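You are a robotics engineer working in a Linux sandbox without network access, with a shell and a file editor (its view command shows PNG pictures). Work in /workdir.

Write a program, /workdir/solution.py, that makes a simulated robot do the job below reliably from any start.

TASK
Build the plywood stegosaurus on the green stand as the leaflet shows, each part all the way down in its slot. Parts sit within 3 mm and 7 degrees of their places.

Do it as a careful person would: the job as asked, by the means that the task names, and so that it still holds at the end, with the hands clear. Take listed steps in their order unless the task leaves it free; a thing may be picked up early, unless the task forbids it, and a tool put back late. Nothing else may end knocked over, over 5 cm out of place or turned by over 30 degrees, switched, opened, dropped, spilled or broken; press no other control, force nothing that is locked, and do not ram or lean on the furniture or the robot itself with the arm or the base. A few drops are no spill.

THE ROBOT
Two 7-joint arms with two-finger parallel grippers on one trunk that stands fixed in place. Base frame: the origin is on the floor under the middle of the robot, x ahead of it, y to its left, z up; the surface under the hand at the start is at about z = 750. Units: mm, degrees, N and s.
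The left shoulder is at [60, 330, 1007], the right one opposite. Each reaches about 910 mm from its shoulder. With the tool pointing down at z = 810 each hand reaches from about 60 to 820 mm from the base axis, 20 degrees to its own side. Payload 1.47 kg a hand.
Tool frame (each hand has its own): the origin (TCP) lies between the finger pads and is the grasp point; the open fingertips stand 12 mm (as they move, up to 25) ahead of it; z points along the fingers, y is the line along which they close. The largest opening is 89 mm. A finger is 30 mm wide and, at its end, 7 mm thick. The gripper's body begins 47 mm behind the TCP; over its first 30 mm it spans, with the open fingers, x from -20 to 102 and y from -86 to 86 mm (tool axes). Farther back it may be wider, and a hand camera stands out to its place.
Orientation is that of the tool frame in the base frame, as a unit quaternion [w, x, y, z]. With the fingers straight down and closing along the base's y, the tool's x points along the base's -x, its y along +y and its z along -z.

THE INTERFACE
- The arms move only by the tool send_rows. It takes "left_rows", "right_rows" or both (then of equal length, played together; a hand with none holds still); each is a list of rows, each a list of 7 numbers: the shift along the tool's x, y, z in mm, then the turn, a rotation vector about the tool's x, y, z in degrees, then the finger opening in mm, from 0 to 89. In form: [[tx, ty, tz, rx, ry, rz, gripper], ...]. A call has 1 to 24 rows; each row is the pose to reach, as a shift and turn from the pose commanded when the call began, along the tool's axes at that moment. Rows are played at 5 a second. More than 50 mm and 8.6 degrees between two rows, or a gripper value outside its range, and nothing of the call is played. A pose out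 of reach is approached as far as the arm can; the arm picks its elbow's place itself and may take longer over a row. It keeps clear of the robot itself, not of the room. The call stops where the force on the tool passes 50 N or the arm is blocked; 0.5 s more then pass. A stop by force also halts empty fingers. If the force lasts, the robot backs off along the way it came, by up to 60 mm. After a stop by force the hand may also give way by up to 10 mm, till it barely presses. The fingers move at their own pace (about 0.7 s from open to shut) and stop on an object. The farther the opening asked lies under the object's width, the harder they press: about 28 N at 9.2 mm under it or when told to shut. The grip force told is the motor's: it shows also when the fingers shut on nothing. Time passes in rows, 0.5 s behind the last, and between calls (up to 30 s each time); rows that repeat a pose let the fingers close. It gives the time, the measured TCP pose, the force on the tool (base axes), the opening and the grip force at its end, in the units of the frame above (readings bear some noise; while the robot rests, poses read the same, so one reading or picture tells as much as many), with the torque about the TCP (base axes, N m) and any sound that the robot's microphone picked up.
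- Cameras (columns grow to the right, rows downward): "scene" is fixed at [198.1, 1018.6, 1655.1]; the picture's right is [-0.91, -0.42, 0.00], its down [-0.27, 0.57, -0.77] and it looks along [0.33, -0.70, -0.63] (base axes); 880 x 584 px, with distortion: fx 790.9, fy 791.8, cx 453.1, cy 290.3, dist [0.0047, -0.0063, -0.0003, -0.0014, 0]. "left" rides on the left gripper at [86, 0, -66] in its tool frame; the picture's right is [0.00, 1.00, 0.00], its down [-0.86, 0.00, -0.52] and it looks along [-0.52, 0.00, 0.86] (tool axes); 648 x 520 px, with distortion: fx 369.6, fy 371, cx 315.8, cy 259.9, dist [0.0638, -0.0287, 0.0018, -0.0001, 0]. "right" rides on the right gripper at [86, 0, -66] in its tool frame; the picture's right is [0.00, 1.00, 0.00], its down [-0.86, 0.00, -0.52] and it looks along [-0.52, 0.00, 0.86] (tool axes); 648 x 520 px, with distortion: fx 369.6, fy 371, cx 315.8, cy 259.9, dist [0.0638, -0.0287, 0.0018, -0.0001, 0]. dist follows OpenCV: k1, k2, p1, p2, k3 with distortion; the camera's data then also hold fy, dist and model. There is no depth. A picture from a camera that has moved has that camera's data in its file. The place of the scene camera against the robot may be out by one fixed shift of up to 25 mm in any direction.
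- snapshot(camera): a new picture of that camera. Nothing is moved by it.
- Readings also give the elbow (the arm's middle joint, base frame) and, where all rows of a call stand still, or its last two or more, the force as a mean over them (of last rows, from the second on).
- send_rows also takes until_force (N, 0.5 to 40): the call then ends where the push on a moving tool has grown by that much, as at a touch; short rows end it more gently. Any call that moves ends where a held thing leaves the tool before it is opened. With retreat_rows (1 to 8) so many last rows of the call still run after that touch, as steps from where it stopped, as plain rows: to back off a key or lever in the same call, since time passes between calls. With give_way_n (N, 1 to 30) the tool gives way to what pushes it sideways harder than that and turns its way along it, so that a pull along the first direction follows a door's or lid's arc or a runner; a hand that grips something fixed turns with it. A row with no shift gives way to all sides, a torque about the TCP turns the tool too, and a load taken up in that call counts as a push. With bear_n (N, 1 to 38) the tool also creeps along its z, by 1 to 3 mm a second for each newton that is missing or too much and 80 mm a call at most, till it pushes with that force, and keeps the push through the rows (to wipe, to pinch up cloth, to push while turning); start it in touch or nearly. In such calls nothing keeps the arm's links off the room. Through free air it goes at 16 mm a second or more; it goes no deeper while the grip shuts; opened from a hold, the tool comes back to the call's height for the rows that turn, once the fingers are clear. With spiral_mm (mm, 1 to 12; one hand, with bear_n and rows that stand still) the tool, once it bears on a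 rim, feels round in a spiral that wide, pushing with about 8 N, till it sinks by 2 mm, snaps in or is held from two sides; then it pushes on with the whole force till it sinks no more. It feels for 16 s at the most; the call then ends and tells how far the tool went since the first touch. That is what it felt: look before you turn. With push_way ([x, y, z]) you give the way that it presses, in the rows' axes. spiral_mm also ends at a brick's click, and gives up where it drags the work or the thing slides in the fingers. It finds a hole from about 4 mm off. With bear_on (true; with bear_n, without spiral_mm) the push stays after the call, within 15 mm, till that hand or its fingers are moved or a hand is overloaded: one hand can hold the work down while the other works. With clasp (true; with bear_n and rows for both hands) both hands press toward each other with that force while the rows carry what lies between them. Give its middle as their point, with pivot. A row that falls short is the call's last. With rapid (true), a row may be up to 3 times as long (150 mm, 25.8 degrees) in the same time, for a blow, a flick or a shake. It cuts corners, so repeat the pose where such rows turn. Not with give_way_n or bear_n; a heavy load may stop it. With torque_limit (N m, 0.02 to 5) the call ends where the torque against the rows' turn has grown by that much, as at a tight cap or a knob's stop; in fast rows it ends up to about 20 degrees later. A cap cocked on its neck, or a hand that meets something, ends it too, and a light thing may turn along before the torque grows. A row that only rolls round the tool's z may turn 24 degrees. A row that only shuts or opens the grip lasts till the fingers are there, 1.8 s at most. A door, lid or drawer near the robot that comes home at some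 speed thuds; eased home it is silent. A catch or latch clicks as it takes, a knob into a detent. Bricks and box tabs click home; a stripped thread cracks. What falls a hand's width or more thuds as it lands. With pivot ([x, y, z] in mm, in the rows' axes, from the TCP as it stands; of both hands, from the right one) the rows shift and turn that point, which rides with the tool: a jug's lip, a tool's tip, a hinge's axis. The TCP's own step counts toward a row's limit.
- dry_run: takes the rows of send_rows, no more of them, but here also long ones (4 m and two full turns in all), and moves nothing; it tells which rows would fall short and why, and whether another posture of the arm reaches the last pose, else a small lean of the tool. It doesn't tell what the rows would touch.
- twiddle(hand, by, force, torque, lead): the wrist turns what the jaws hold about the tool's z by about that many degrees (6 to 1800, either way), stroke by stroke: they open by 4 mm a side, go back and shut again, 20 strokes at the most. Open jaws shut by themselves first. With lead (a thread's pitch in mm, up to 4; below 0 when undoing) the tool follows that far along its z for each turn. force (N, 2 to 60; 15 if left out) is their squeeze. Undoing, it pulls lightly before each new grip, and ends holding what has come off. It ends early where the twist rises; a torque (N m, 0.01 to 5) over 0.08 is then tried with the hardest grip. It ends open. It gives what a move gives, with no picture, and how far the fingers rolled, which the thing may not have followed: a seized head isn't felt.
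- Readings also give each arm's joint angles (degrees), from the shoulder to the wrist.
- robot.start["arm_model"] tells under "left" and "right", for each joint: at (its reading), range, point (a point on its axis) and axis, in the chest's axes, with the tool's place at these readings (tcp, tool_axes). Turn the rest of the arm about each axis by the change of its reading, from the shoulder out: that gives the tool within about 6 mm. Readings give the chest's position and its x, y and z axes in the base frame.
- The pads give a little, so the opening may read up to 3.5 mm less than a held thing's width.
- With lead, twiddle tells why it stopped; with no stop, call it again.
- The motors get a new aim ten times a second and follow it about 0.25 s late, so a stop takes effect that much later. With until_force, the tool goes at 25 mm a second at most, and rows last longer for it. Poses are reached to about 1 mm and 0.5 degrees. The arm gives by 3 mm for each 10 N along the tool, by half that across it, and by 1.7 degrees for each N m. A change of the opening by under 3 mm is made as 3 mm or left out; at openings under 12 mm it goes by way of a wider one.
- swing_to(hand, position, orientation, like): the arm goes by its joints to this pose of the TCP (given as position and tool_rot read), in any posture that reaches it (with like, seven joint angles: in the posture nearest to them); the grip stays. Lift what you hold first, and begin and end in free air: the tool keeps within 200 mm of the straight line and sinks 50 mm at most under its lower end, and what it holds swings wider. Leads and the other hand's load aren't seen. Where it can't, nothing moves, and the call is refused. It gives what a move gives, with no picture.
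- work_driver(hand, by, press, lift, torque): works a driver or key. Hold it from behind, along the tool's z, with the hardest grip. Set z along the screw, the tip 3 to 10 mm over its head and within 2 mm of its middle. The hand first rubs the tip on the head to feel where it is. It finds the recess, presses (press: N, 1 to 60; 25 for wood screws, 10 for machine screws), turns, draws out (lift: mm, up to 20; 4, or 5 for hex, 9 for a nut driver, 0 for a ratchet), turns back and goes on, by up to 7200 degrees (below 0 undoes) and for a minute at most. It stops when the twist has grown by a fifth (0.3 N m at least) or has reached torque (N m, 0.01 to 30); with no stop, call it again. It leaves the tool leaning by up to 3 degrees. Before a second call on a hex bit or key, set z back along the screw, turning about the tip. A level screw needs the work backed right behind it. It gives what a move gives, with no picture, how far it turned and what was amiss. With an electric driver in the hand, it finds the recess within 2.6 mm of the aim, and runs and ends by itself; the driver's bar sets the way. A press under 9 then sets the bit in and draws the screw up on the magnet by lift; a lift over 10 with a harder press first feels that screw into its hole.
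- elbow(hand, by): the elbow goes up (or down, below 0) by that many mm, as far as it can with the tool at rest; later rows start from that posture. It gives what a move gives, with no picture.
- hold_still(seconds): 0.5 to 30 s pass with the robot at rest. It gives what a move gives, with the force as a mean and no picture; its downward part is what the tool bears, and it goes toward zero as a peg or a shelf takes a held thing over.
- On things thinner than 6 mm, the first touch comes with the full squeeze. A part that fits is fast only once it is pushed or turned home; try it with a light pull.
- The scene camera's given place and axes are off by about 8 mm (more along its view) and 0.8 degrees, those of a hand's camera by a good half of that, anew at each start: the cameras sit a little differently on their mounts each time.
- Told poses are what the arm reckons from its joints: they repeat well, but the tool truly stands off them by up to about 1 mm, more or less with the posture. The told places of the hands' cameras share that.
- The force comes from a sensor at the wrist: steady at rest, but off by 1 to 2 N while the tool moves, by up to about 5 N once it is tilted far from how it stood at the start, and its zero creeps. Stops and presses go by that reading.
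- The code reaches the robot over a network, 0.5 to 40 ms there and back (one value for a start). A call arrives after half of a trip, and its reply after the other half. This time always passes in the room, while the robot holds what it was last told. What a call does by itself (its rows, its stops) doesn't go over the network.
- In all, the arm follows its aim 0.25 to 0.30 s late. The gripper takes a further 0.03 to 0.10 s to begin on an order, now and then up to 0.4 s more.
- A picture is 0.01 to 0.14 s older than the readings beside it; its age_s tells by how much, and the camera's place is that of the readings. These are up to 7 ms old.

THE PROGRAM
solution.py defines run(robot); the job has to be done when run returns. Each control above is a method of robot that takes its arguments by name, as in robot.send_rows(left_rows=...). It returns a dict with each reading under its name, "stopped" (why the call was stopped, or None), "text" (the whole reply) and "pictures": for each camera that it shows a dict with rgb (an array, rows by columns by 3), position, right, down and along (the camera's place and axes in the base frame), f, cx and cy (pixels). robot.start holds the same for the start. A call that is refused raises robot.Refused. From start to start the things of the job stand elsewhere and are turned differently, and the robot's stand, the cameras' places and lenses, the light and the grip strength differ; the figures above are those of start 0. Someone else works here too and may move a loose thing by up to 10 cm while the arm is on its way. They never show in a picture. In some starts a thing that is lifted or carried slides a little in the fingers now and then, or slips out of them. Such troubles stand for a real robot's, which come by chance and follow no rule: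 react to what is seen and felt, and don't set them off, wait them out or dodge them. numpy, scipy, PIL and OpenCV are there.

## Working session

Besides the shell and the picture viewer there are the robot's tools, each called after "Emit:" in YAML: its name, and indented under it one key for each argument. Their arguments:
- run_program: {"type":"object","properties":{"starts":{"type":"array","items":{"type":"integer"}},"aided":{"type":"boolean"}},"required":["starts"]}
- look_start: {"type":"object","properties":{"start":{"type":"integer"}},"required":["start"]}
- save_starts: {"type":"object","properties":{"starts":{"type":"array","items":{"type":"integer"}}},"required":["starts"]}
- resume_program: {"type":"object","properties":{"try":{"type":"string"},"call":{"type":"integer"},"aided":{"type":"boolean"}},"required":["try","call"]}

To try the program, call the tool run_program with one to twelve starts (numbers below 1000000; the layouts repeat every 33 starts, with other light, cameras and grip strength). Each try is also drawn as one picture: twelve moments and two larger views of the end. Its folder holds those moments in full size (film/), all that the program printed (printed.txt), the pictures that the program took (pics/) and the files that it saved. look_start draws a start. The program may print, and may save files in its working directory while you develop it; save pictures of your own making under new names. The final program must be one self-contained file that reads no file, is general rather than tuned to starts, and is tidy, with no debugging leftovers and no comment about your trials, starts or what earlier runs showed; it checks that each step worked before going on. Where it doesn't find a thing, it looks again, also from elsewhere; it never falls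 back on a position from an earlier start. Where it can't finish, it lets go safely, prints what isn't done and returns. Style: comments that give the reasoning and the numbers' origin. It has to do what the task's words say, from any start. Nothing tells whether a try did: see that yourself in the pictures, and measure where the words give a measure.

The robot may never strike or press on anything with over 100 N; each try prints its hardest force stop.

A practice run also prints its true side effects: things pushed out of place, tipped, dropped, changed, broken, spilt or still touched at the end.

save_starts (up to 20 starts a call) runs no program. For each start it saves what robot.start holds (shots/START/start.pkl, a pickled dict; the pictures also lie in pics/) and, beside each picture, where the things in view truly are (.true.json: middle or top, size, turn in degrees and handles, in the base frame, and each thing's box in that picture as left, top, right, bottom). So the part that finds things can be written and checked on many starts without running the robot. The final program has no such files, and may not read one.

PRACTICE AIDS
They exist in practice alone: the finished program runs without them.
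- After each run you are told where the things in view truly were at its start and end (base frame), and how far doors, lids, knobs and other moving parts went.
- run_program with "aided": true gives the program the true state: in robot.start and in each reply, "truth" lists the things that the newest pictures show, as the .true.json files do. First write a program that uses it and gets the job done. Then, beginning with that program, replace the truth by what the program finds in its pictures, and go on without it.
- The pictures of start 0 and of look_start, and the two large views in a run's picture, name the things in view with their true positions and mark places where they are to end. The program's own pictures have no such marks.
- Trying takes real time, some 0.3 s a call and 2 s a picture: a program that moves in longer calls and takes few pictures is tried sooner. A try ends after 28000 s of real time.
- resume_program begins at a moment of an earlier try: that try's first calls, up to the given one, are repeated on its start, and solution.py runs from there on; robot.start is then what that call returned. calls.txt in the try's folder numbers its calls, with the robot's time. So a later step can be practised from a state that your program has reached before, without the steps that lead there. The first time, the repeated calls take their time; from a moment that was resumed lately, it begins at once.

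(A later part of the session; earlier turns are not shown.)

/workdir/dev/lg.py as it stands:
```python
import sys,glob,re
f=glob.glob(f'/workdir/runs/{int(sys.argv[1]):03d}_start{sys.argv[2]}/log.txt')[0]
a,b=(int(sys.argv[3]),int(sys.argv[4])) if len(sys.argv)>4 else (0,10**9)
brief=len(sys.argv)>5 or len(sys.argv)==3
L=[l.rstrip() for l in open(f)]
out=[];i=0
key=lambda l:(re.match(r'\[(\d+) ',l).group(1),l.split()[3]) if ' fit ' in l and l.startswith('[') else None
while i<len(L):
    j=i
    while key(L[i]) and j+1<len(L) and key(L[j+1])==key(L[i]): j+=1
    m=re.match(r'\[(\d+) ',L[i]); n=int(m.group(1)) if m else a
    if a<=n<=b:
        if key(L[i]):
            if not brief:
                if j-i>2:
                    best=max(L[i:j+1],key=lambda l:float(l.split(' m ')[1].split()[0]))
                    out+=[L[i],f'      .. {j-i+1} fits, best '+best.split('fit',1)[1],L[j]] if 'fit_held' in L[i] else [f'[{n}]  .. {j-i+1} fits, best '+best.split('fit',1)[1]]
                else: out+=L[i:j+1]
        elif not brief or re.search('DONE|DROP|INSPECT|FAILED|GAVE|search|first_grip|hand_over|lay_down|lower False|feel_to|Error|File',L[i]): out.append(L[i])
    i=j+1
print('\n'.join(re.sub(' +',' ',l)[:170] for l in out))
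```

View /workdir/pics/a.png

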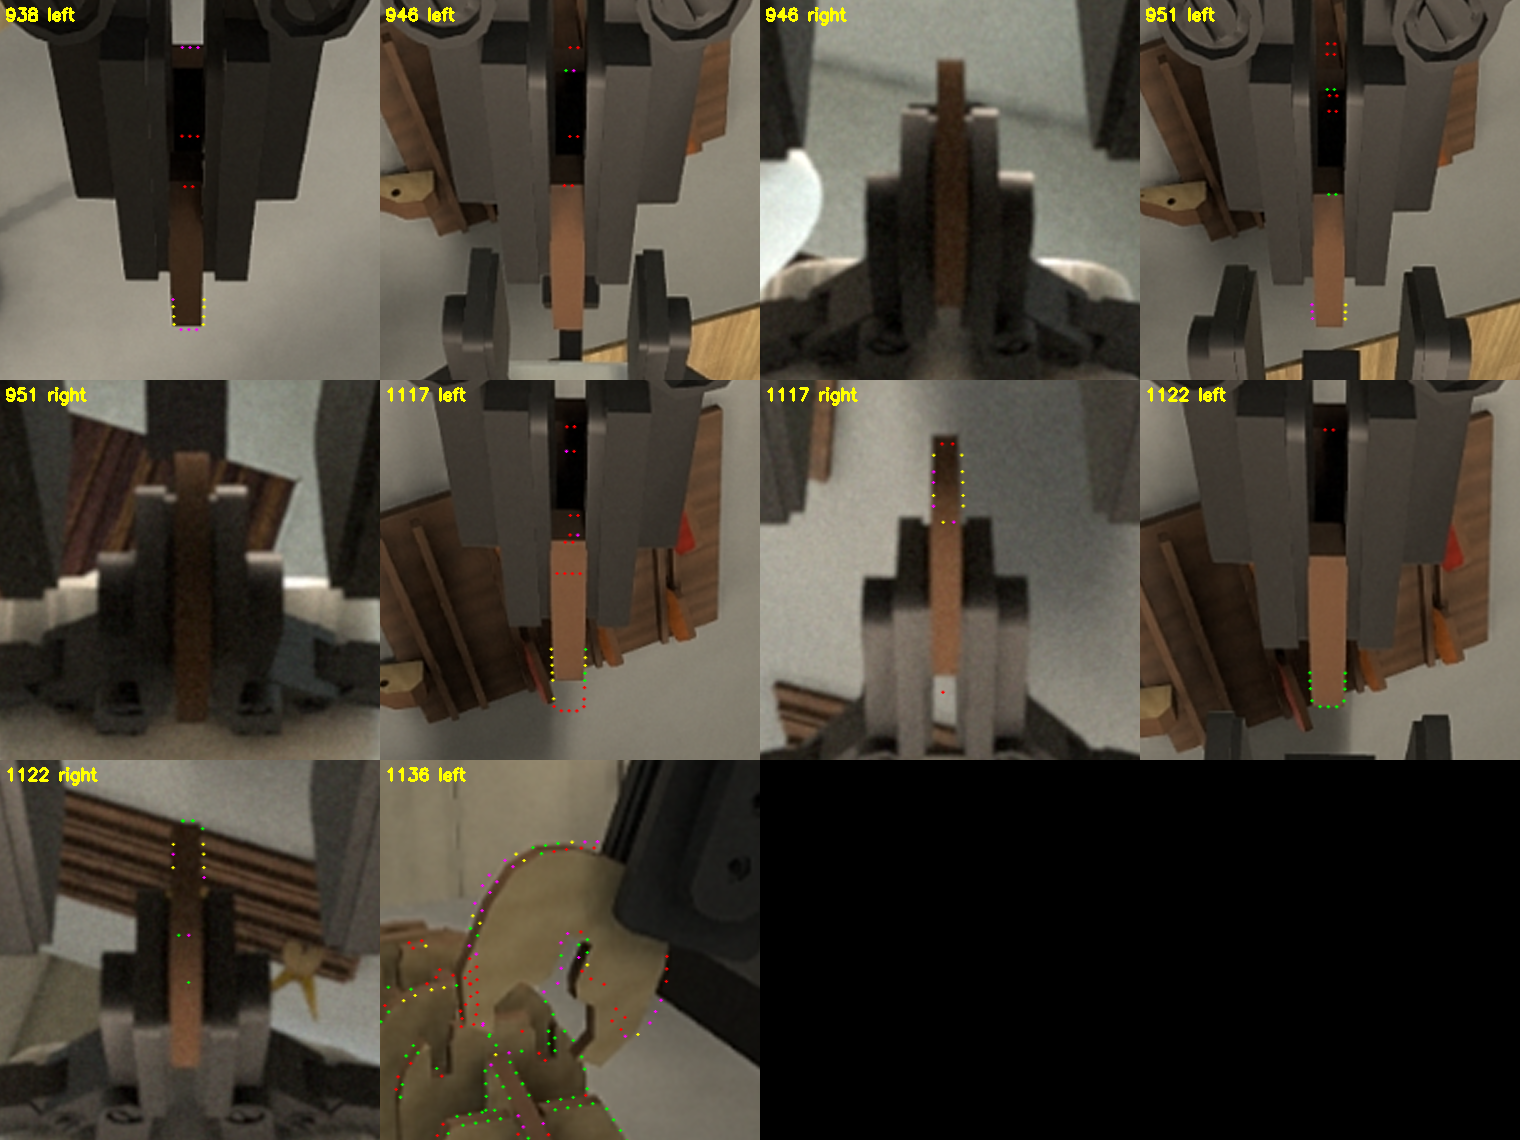

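```bash
cd /workdir && python3 dev/lg.py 20 13 1735 1790 | cut -c1-150;  python3 dev/lg.py 20 13 1273 1300 | grep search; python3 dev/lg.py 20 4 925 1240 b | cut -c1-150;  python3 dev/lg.py 20 8 637 910 b | cut -c1-150
```

```text
[1738 2479s] fit fit_held 2 small plate [ 0.04 0.02 -0.01 -0. -0.11 -0.02] m 0.71 n35
[1744 2485s] fit set_in 2 small plate [ 0.21 -0.15 0.35 0.44 0.19 -0.21] m 0.65 n74
[1744 2485s] set_in cpu 7.1
[1744 2485s] DONE small plate [ 0.21 -0.15 0.35 0.44 0.19 -0.21] [426.42 95.46 865.47 -0.39 0.15 82.57]
[1744 2485s] STEP skull
[1769] .. 8 fits, best seek 5 skull [ 507.61 -265.72 756.93 -13.26 9.64 128.86] m 0.87 n247
[1769 2516s] search skull [ 507.61 -265.72 756.93 -13.26 9.64 128.86] n [-0.73 -0.64 -0.23] mid [ 497.24 -257.25 766.54] cpu 8.7
[1769 2516s] direct_grip right [0. 0. 8.] z[ 0.17 0. -0.98] x[0.98 0. 0.17] w16 lean 0 cpu 0.5
[1774 2533s] fit recheck 1 skull [-0.11 -0.55 -0.82 0.21 -0.08 -0.26] m 0.90 n111
[1779 2539s] pick gap 15.6 cpu 0.2
[1786 2552s] fit fit_held 1 skull [-0.15 0.03 1.71 -0. -0.35 0. ] m 0.33 n16
 .. 47 fits, best fit_held 1 skull [ 4.4 -0.07 2.43 0.02 2.16 -0.01] m 0.35 n12
[1786 2552s] fit fit_held 1 skull [-0.02 0. 0.18 -0. -0.09 0. ] m 0.27 n14
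[1786 2552s] set_in FAILED the skull doesn't show in the hand
[1786 2552s] TROUBLE the skull doesn't show in the hand; trying again
[1789 2557s] fit fit_held 1 skull [-0.21 0. -0.23 -0. 0.08 -0. ] m 0.30 n15
 .. 47 fits, best fit_held 1 skull [ 2.54 -0.03 1.05 0.01 4.15 -0.01] m 0.37 n11
[1789 2557s] fit fit_held 1 skull [-0.07 0. 0.17 -0. 0.05 -0. ] m 0.30 n15
[1789 2557s] set_in FAILED the skull doesn't show in the hand
[1789 2557s] TROUBLE the skull doesn't show in the hand; trying again
[1299 1838s] search spikes [466.68 245.59 752.5 89.97 -0.03 -19.07] n [-0. 0. 1.] mid [458.64 222.34 752.51] cpu 9.6
[925 1316s] DROP spikes [559.2 470.31 969.52]
[926 1316s] set_in FAILED the spikes slipped out of the fingers
[950 1343s] search spikes [571.28 519.69 756.84 -80.95 19.93 140.38] n [ 0.23 -0.36 -0.9 ] mid [554.69 501.77 759.85] cpu 7.8
[950 1343s] first_grip left [-22.04 2.2 17.47] z[0. 1. 0.] x[ 0.87 -0. 0.5 ] w58 lean 0 cpu 0.8
[961 1368s] pick FAILED the fingers missed the spikes
[986 1393s] search spikes [552.7 540.59 756.07 -82.46 18.45 162.17] n [ 0.33 -0.22 -0.92] mid [544.21 517.63 758.59] cpu 8.7
[986 1393s] first_grip left [-22.04 2.2 17.47] z[0. 1. 0.] x[ 0.87 -0. 0.5 ] w58 lean 0 cpu 0.8
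[997 1420s] pick FAILED the fingers missed the spikes
[1103 1574s] search spikes [ 717.86 -318.28 759.84 -31.57 -68.97 -38.36] n [ 0.94 0.28 -0.19] mid [ 712.24 -295.17 766.1 ] cpu 57.7
[1103 1574s] first_grip right None cpu 1.1
[1103 1574s] first_grip left None cpu 1.1
[1233 1790s] search FAILED the spikes can't be found
[1233 1790s] GAVE UP the spikes can't be got into its place
[637 906s] DROP short rib [506.96 230.07 972.99]
[638 907s] set_in FAILED the short rib slipped out of the fingers
[771 1115s] search FAILED the short rib can't be found
[856 1246s] search FAILED the short rib can't be found
[880 1289s] search short rib [688.97 449. 779.02 65.74 -8.56 -28.21] n [0.06 0.43 0.9 ] mid [674.61 426.46 790.77] cpu 9.6
[880 1289s] first_grip left [ 0. -2.2 30. ] z[ 0. -1. 0.] x[-0. -0. -1.] w52 lean 0 cpu 2.0
[885 1306s] pick FAILED the short rib is no longer where it was
[908 1330s] search short rib [861.81 298.07 808.3 179.82 -0. 179.12] n [0.02 1. 0. ] mid [860.33 298.15 779.14] cpu 8.8
[908 1330s] first_grip left None cpu 3.6
[908 1330s] first_grip right None cpu 3.5
[908 1330s] GAVE UP the short rib can't be got into its place
```

```bash
cd /workdir && wc -l src/* && cat src/25_kit* src/75_building* src/80_run*
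```

```text
    79 src/10_geometry.py
   177 src/20_shapes.py
   170 src/25_kit.py
   246 src/30_vision.py
   201 src/40_arm.py
   186 src/45_travel.py
   100 src/50_finding.py
   142 src/55_bench.py
   173 src/58_search.py
   135 src/60_stand.py
   240 src/65_grasping.py
   217 src/70_handling.py
   116 src/75_building.py
   108 src/80_run.py
  2290 total


# ----------------------------------------------------------------------------------------------
# The kit. All sizes were measured by fitting outlines to close pictures of the parts.
# A part's frame: x across its face, y through its thickness, z up, origin in the middle of its foot.
# ----------------------------------------------------------------------------------------------

TABLE = 750.0
PLY = 5.0
SLOT = 2.75  # half the width of every slot
MOUTH = 4.25  # half its width at the lead-in, which is 2.6 deep


def foot_slot(mouth, depth):
    """The right half of a slot that is open downward, from its ceiling to its mouth."""
    return [(0, mouth + depth), (SLOT, mouth + depth), (SLOT, mouth + 2.6), (MOUTH, mouth)]


def plate_notch(top):
    """The notch 14 mm beside a rib's middle that takes a back plate, and the rib's crown."""
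    return [(16.75, top - 4.8), (16.75, top - 13), (11.25, top - 13), (11.25, top - 2.9),
            (9.75, top - 0.5), (0, top)]


def leg(apart, crotch, hip, top):
    """A leg frame whose 12 mm tabs stand this far from its middle."""
    return [(0, crotch), (apart - 11, crotch - 4.5), (apart - 4, crotch / 2), (apart - 6, 11),
            (apart - 6, 1), (apart - 5, 0), (apart + 5, 0), (apart + 6, 1), (apart + 6, 11),
            (apart + 9, 13), (apart + 6, crotch / 2), (hip, crotch + 8), (hip - 3, top - 14),
            (hip - 11, top), (MOUTH, top), (SLOT, top - 2.6), (SLOT, top - 14), (0, top - 14)]


HALF_OUTLINES = {
    "hind leg": leg(23, 60.5, 30, 115),
    "foreleg": leg(16, 52.3, 24, 101),
    "long rib": foot_slot(43.1, 11.1) + [(18.1, 42.7), (21.1, 21.1), (19.1, 0), (25.6, 0),
                                         (30.1, 27.9), (29.8, 56.2), (27, 65.9), (20.9, 72.5),
                                         (18.1, 73.6)] + plate_notch(76.4),
    "plain rib": foot_slot(34.1, 11.1) + [(16.1, 33.7), (19.1, 16.8), (17.1, 0), (23.6, 0),
                                          (28.1, 22.1), (27.8, 47), (25.1, 55.9), (19.4, 61.9),
                                          (10.9, 64.8), (0, 65.4)],
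    "short rib": foot_slot(25.1, 11.1) + [(14.1, 24.7), (17.1, 12.1), (15.1, 0), (21.6, 0),
                                          (26.1, 17), (25.8, 38.1), (23.5, 47.9),
                                          (17.9, 54.8)] + plate_notch(58.4),
    "wide ring": foot_slot(12, 11.1) + [(8.5, 11.7), (11.6, 5.8), (9.7, 0), (15.6, 0), (20.1, 9),
                                        (19.8, 23.1), (18, 30.9), (14, 36.1), (8, 38.7), (0, 39.3)],
    "narrow ring": foot_slot(6.1, 11.1) + [(5.4, 5.9), (8.7, 2.7), (6.6, 0), (10.8, 0), (15.1, 5.8),
                                           (14.9, 17), (13.4, 23.9), (10.4, 28.5), (5.9, 30.8),
                                           (0, 31.3)],
    "spikes": foot_slot(0, 10.1) + [(11, 0), (12, 14.1), (26.1, 48.1), (24.6, 49.2), (4, 22.1),
                                    (0, 21.2)],
    "large plate": foot_slot(0, 10.1) + [(12, 0), (23, 22), (22, 31.2), (2, 52), (0, 52)],
    "small plate": foot_slot(0, 10.1) + [(12, 0), (20, 17.8), (19, 25.2), (2, 42), (0, 42)],
}
FACE_PAINTS = {"spikes": "yellow", "large plate": "red", "small plate": "orange"}

# The backbone from tail to neck: x, its upper and its lower edge. Notches go half way through.
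SPINE = np.array([(-218, 38, 34), (-198, 40, 22), (-172, 39, 19), (-145, 41.8, 19.8),
                  (-116, 50, 24), (-84, 60, 30), (-40, 67, 37), (0, 68, 38), (40, 62, 32),
                  (84, 46, 16), (114, 29, 5), (140, 18, 0), (160, 16, 0)], float)
NOTCHES = (-198, -172, -144, -116, -56, -28, 0, 28, 56, 114)
LEGS_AT = 84  # the two notches in the lower edge, and the holes in the stand
PEG_AT = 152

# The skull's origin is in the mouth of its socket.
SKULL_OUTLINE = [(-14, 0), (30.7, 0), (37.6, 3), (36.6, 9), (20.7, 16), (6.3, 24), (-8, 24), (-15, 16)]
SKULL_THICKNESS = 15.7


def notch_floor(x):
    return np.interp(x, SPINE[:, 0], SPINE[:, 1:].mean(1))


def spine_edge(column, notches):
    """The upper (column 1) or lower (column 2) edge of the backbone with its notches cut in."""
    inward = -2.6 if column == 1 else 2.6
    points = [(x, z) for x, z in SPINE[:, [0, column]] if min(abs(x - n) for n in notches) > MOUTH]
    for n in notches:
        rim = np.interp(n + np.array([-MOUTH, -SLOT, SLOT, MOUTH]), SPINE[:, 0], SPINE[:, column])
        first = sum(x < n for x, _ in points)
        points[first:first] = [(n - MOUTH, rim[0]), (n - SLOT, rim[1] + inward),
                               (n - SLOT, notch_floor(n)), (n + SLOT, notch_floor(n)),
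                               (n + SLOT, rim[2] + inward), (n + MOUTH, rim[3])]
    return points


def arc(x, y, radius, angles):
    return [(x + radius * np.cos(a), y + radius * np.sin(a)) for a in np.radians(angles)]


def part_slabs(kind):
    if kind == "backbone":
        outline = spine_edge(2, (-LEGS_AT, LEGS_AT)) + spine_edge(1, NOTCHES)[::-1]
        peg = [(PEG_AT + x, z) for x, z in ((-6, 17.4), (6, 16.2), (6, 29), (4.5, 32), (-4.5, 32), (-6, 29))]
        return [Slab(outline, -PLY / 2, PLY / 2, UPRIGHT, "wood", "edge"),
                Slab(peg, -PLY / 2, PLY / 2, UPRIGHT, "edge")]
    if kind == "skull":
        half, eye = SKULL_THICKNESS / 2, arc(9.3, 15.7, 3.4, range(0, 360, 45))
        return [Slab(SKULL_OUTLINE, -half, half, UPRIGHT, "wood", "edge")] + [
            Slab(eye, side, side, UPRIGHT, "eye") for side in (-half - 0.1, half + 0.1)]
    return [Slab(mirrored(HALF_OUTLINES[kind]), -PLY / 2, PLY / 2, UPRIGHT,
                 FACE_PAINTS.get(kind, "wood"), "edge")]


def stand_slabs():
    """The stand's frame: x toward the head, origin under its middle. The label is at -y."""
    outline = []
    for quarter, (x, y) in enumerate(((105, 25), (-105, 25), (-105, -25), (105, -25))):
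        outline += arc(x, y, 30, 90 * quarter + np.arange(0, 91, 18))
    holes = [rectangle(x - SLOT, x + SLOT, side * y - 6.25, side * y + 6.25)
             for x, y in ((-LEGS_AT, 23), (LEGS_AT, 16)) for side in (-1, 1)]
    return [Slab(outline, 0, 20, LEVEL, "green"),
            Slab(rectangle(-45, 45, -50, -36), 20.1, 20.1, LEVEL, "label")] + [
        Slab(hole, 20.1, 20.1, LEVEL, "hole") for hole in holes]


def rack_slabs(length, width, grooves):
    """A base 8 mm thick with a pair of rails along x for each groove (its y and its half width)."""
    slabs = [box(-length / 2, length / 2, -width / 2, width / 2, 0, 8, "rack")]
    for y, half in grooves:
        for inner in (y + half, y - half - 4.7):
            slabs.append(box(5 - length / 2, length / 2 - 5, inner, inner + 4.7, 8, 17, "rack"))
    return slabs


def holder_slabs():
    return [box(-110, 110, -30, 30, 0, 8, "rack")] + [
        box(x - 2.4, x + 2.4, -14, 14, 8, top, "rack") for x, top in ((-LEGS_AT, 65), (LEGS_AT, 51))]


def leaflet_slabs(margin=0):
    """An A3 board that leans back by 30 degrees; the origin is under the middle of its lower edge."""
    return [Slab(rectangle(-210 - margin, 210 + margin, 0, 297), 0, 0, shift(z=5.5) @ turn(x=60), "paper")]


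# How the kit comes laid out: each rack's shape, and its parts with their x, y and z in it.
RACKS = {
    "bone rack": (rack_slabs(270, 160, [(y, 2.9) for y in (-60, -20, 20, 60)]),
                  [(kind, x, y, 8) for y, row in ((-60, ("short rib", "wide ring", "plain rib")),
                                                  (-20, ("wide ring", "spikes", "foreleg")),
                                                  (20, ("narrow ring", "short rib", "long rib")),
                                                  (60, ("spikes", "plain rib", "hind leg")))
                   for x, kind in zip((-92, 0, 92), row)]),
    "plate rack": (rack_slabs(160, 220, [(70, 2.9), (20, 2.9), (-30, 2.9), (-80, 8.4)]),
                   [("large plate", -40, 70, 8), ("small plate", 40, 70, 8),
                    ("small plate", -40, 20, 8), ("small plate", 40, 20, 8),
                    ("small plate", -40, -30, 8), ("large plate", 40, -30, 8)]),
    "holder": (holder_slabs(), [("backbone", 0, 0, 12)]),
}

LEG_FOOT = 10.0  # the height of the holes' floors
SPINE_BASE = LEG_FOOT + 101 - notch_floor(-LEGS_AT)  # the hind leg's notch ends 101 above its foot


def slot_ceiling(kind):
    return HALF_OUTLINES[kind][0][1]


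def leaflet_steps():
    """The build in the leaflet's order: each part, the step that it goes on, and its seat there."""
    steps = [("hind leg", None, shift(-LEGS_AT, 0, LEG_FOOT) @ turn(z=90)),
             ("foreleg", None, shift(LEGS_AT, 0, LEG_FOOT) @ turn(z=90)),
             ("backbone", None, shift(z=SPINE_BASE))]
    for kind, places in (("long rib", [0]), ("plain rib", [28, -28]), ("short rib", [56, -56]),
                         ("wide ring", [114, -116]), ("narrow ring", [-144]), ("spikes", [-172, -198])):
        steps += [(kind, 2, shift(x, 0, notch_floor(x) - slot_ceiling(kind)) @ turn(z=90)) for x in places]
    for kind, rib in (("large plate", 3), ("small plate", 6), ("small plate", 7)):
        floor = HALF_OUTLINES[steps[rib][0]][-1][1] - 13
        steps += [(kind, rib, shift(x, 0, floor - slot_ceiling(kind)) @ turn(z=90)) for x in (14, -14)]
    return steps + [("skull", 2, shift(PEG_AT, 0, 19))]


# ----------------------------------------------------------------------------------------------
# Setting a part in. The hand's own camera sees it edge on, the other hand's sees its face.
# ----------------------------------------------------------------------------------------------

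# How far above its seat a part first meets its slot. Ribs and rings reach it with their cheeks.
ENGAGED = {"hind leg": 11, "foreleg": 11, "backbone": 29, "skull": 16}


def seat_error(part, seat):
    """How far a part is from its seat, in mm and degrees."""
    return distance(ways_round(part, part.local, seat)[0], part.local)


def release_height(bench, arm, seat):
    """How near to this seat the part can be brought as it is held, or None if not near enough.

    The slots are half a millimetre wider than the plywood, so a part sinks the rest by itself.
    """
    part = arm.held
    tool, space = seat @ inverse(part.local), seat_space(bench, arm, part, seat)
    if abs(part.local[1, 1]) < 0.9 or not can_lower(arm, tool):
        return None
    return next((height for height in (0.3, 1.5, 3, 5) if space.to_things(shift(z=height) @ tool, 5) > 0.8), None)


def turn_to_suit(bench, arm, seat):
    """Whether the held part can be set in; one that fits either way round is counted as it suits."""
    part = arm.held
    choices = [(release_height(bench, arm, put), put) for put in ways_round(part, part.pose, seat)]
    choices = [choice for choice in choices if choice[0] is not None]
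    if choices:
        part.local = part.local @ inverse(min(choices, key=lambda choice: choice[0])[1]) @ seat
    return bool(choices)


def watch(bench, arm, seat):
    """The other hand's view of the held part's face, as it will hang over its seat."""
    part = arm.held
    lower = part.dots[np.abs(part.dots[:, 0]) < 25] if part.name == "backbone" else part.dots
    lower = lower[lower[:, 2] < np.median(lower[:, 2])][::3]
    aways = (330, 380) if part.name == "backbone" else (260, 300, 350)
    view = bench.look_at(arm.other, carry(seat @ shift(z=30), lower),
                         face_on(arm.other, seat, aways, (30, 40, 50), (20, 40, 60)))
    if view is None:
        raise Failed(f"the {arm.other.side} hand gets no view of the {part.name}'s slot")
    return view


def loose_joints(bench, part, support):
    """The frames of the model that may have given a little, each with its leeway."""
    bodies = bench.family(bench.stand)[1:] if part.name == "backbone" else support.lineage()[:-1]
    return {bench.stand: on_table(2, 0.5), **{body: IN_SLOT for body in bodies}}


def set_in(bench, arm, support, seat):
    """Bring the held part over its seat, line it up by sight, lower it and let go."""
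    part, model = arm.held, bench.family(bench.stand)
    engaged, error = ENGAGED.get(part.name, 27), np.eye(4)
    top = max(carry(body.pose, body.corners)[:, 2].max() for body in model)
    clear = max(top + 15 - (support.pose @ seat)[2, 3], engaged + 15)

    def over(height):
        return error @ support.pose @ seat @ shift(z=height) @ inverse(part.local)

    def measure(*views):
        if not bench.check(bench.stand, views[0], slack=4):
            raise Failed("the stand had to be found anew")
        if fit_held(arm, views, bench.things, model, loose_joints(bench, part, support)) < 0.35:
            raise Failed(f"the {part.name} doesn't show in the hand")
        if release_height(bench, arm, support.pose @ seat) is None:
            raise Failed(f"the {part.name} has slid too far in the fingers")
        return views[-1].told @ inverse(views[-1].tool.local)

    bench.go(arm, over(clear))
    arm.reserve(over(0), over(clear / 2), over(clear + 60))
    measure(watch(bench, arm, support.pose @ seat))
    arm.move(over(clear))
    for _ in range(4):
        arm.move(over(engaged + 4), speed=100)
        error = measure(arm.other.look(), arm.look())
        if distance(arm.pose, over(engaged + 4))[0] < 2.5:
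            arm.move(over(engaged + 3), speed=40)
            if lower(arm, over, release_height(bench, arm, support.pose @ seat), engaged):
                break
    else:
        arm.move(over(clear), speed=100)
        raise Failed(f"the {part.name} doesn't go into its slot")

    # It is let go only once it is seen to be in the model.
    error = measure(arm.other.look(), arm.look())
    if distance(inverse(error) @ part.pose, support.pose @ seat)[0] > 7:
        arm.move(shift(z=clear) @ arm.pose, speed=60)
        raise Failed(f"the {part.name} has missed its slot")
    arm.let_go().put(support.pose @ seat, support)
    arm.set_fingers(thickness(part) + WAY_OUT)
    arm.move(shift(z=45) @ arm.pose, speed=80)
    views = [arm.other.look(), arm.look()]
    free = {**loose_joints(bench, part, support), **{view.tool: VIEW_LEEWAY for view in views}, part: JUST_SET}
    if Fit(views, model + [part], bench.things, free, (10, 6, 3, 2)).matched(part) < 0.35:
        bench.lose(part)
        raise Failed(f"the {part.name} isn't in its slot")


def lower(arm, over, height, engaged):
    """Lower the part to that height over its seat; False if it is stopped at the slot's mouth.

    The force reading is off by 1 to 2 N in motion, so a light stop is tried again a little harder.
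    """
    for force in (5, 7, 12):
        arm.move(over(height), speed=20, until_force=force)
        left = arm.pose[2, 3] - over(height)[2, 3]
        if left < 1.2 or (left > engaged - 6 and force > 5):
            break
    return left < 3


# ----------------------------------------------------------------------------------------------
# The job
# ----------------------------------------------------------------------------------------------

ATTEMPTS = 8


def prepare(bench):
    """Find everything, and bring the stand to where both hands can work on it."""
    views = bench.survey([bench.stand, *bench.racks.values()])
    bench.calibrate(views)
    bench.leaflet = locate_leaflet(bench.racks["holder"], views, bench.things)
    bench.parts[-1].local = bench.racks["plate rack"].pose @ shift(0, -80, 8)
    with contextlib.suppress(Failed):  # for now the skull is only sought to keep clear of it
        search(bench, bench.parts[-1])
    bring_stand(bench)
    bench.calibrate(bench.calibration_views())


def assign(bench):
    """The leaflet's steps, each as a part of the kit, the body that it goes on and its seat there."""
    spare, steps = list(bench.parts), []
    for kind, on, seat in leaflet_steps():
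        part = next(part for part in spare if part.name == kind)
        spare.remove(part)
        steps.append((part, bench.stand if on is None else steps[on][0], seat))
    return steps


def is_home(part, support, seat):
    """Within 3 mm and 7 degrees is asked; the rest is a margin for the measurement."""
    apart, askew = seat_error(part, seat)
    return part.parent is support and apart < 2.2 and askew < 5.5


def fit_part(bench, part, support, seat):
    """One step of the leaflet. Whatever goes wrong, the part is looked for and tried again."""
    for arm in bench.arms.values():
        arm.tried = []
    held_for = 0
    for _ in range(ATTEMPTS):
        try:
            held_for = held_for + 1 if bench.holder(part) else 0
            if held_for > 3:  # three tries with this grip have failed
                lay_down(bench, bench.holder(part))
            arm = bench.holder(part) or take(bench, part, support.pose @ seat)
            if not turn_to_suit(bench, arm, support.pose @ seat):
                arm = hand_over(bench, arm, support.pose @ seat)
            if turn_to_suit(bench, arm, support.pose @ seat):
                set_in(bench, arm, support, seat)
            if is_home(part, support, seat):
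                return
        except Failed as trouble:
            print(f"{trouble}; trying again")
        finally:
            for arm in bench.arms.values():
                arm.reserved = []
    raise Failed(f"the {part.name} can't be got into its place")


def inspect(bench):
    """Measure the whole model from its four corners; a part that doesn't show there is lost."""
    stand, views = bench.stand, []
    for x, bearing in ((-110, 125), (-110, -125), (70, 55), (70, -55)):
        points = carry(stand.pose, [(x + along, 0, 110) for along in (-70, 0, 70)])
        choices = [(away, heading(stand.pose) + bearing + off, elevation, 180)
                   for elevation in (35, 45, 55) for away in (300, 260) for off in (0, 15, -15, 30, -30)]
        looks = (bench.look_at(arm, points, choices) for arm in bench.nearest_arms(points[1]))
        views += itertools.islice(filter(None, looks), 1)
    if not bench.check(stand, views[-1] if views else None):
        return inspect(bench)
    parts = bench.family(stand)[1:]
    free = {stand: on_table(2, 0.5), **{view.tool: VIEW_LEEWAY for view in views}, **dict.fromkeys(parts, IN_SLOT)}
    fit = Fit(views, bench.family(stand), bench.things, free, (6, 3, 2))
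    for part in parts:
        if fit.count(part)[1] > 30 and fit.matched(part) < 0.3:
            bench.lose(part)


def withdraw(bench):
    """Lay down what is still held, and take both hands well away from the model."""
    for arm in bench.arms.values():
        with contextlib.suppress(Failed):
            if arm.held:
                lay_down(bench, arm)
        with contextlib.suppress(Failed):
            bench.go(arm, resting_pose(arm))


def run(robot):
    bench = Bench(robot)
    steps = assign(bench)
    try:
        prepare(bench)
        for _ in range(3):
            for step in steps:
                if not is_home(*step):
                    fit_part(bench, *step)
            inspect(bench)
            if all(is_home(*step) for step in steps):
                break
    except (Failed, robot.Refused) as trouble:
        print(f"Giving up: {trouble}")
    withdraw(bench)
    missing = [part.name for part, support, seat in steps if not is_home(part, support, seat)]
    print(f"Not in place: {', '.join(missing)}" if missing else "The stegosaurus is built.")
```

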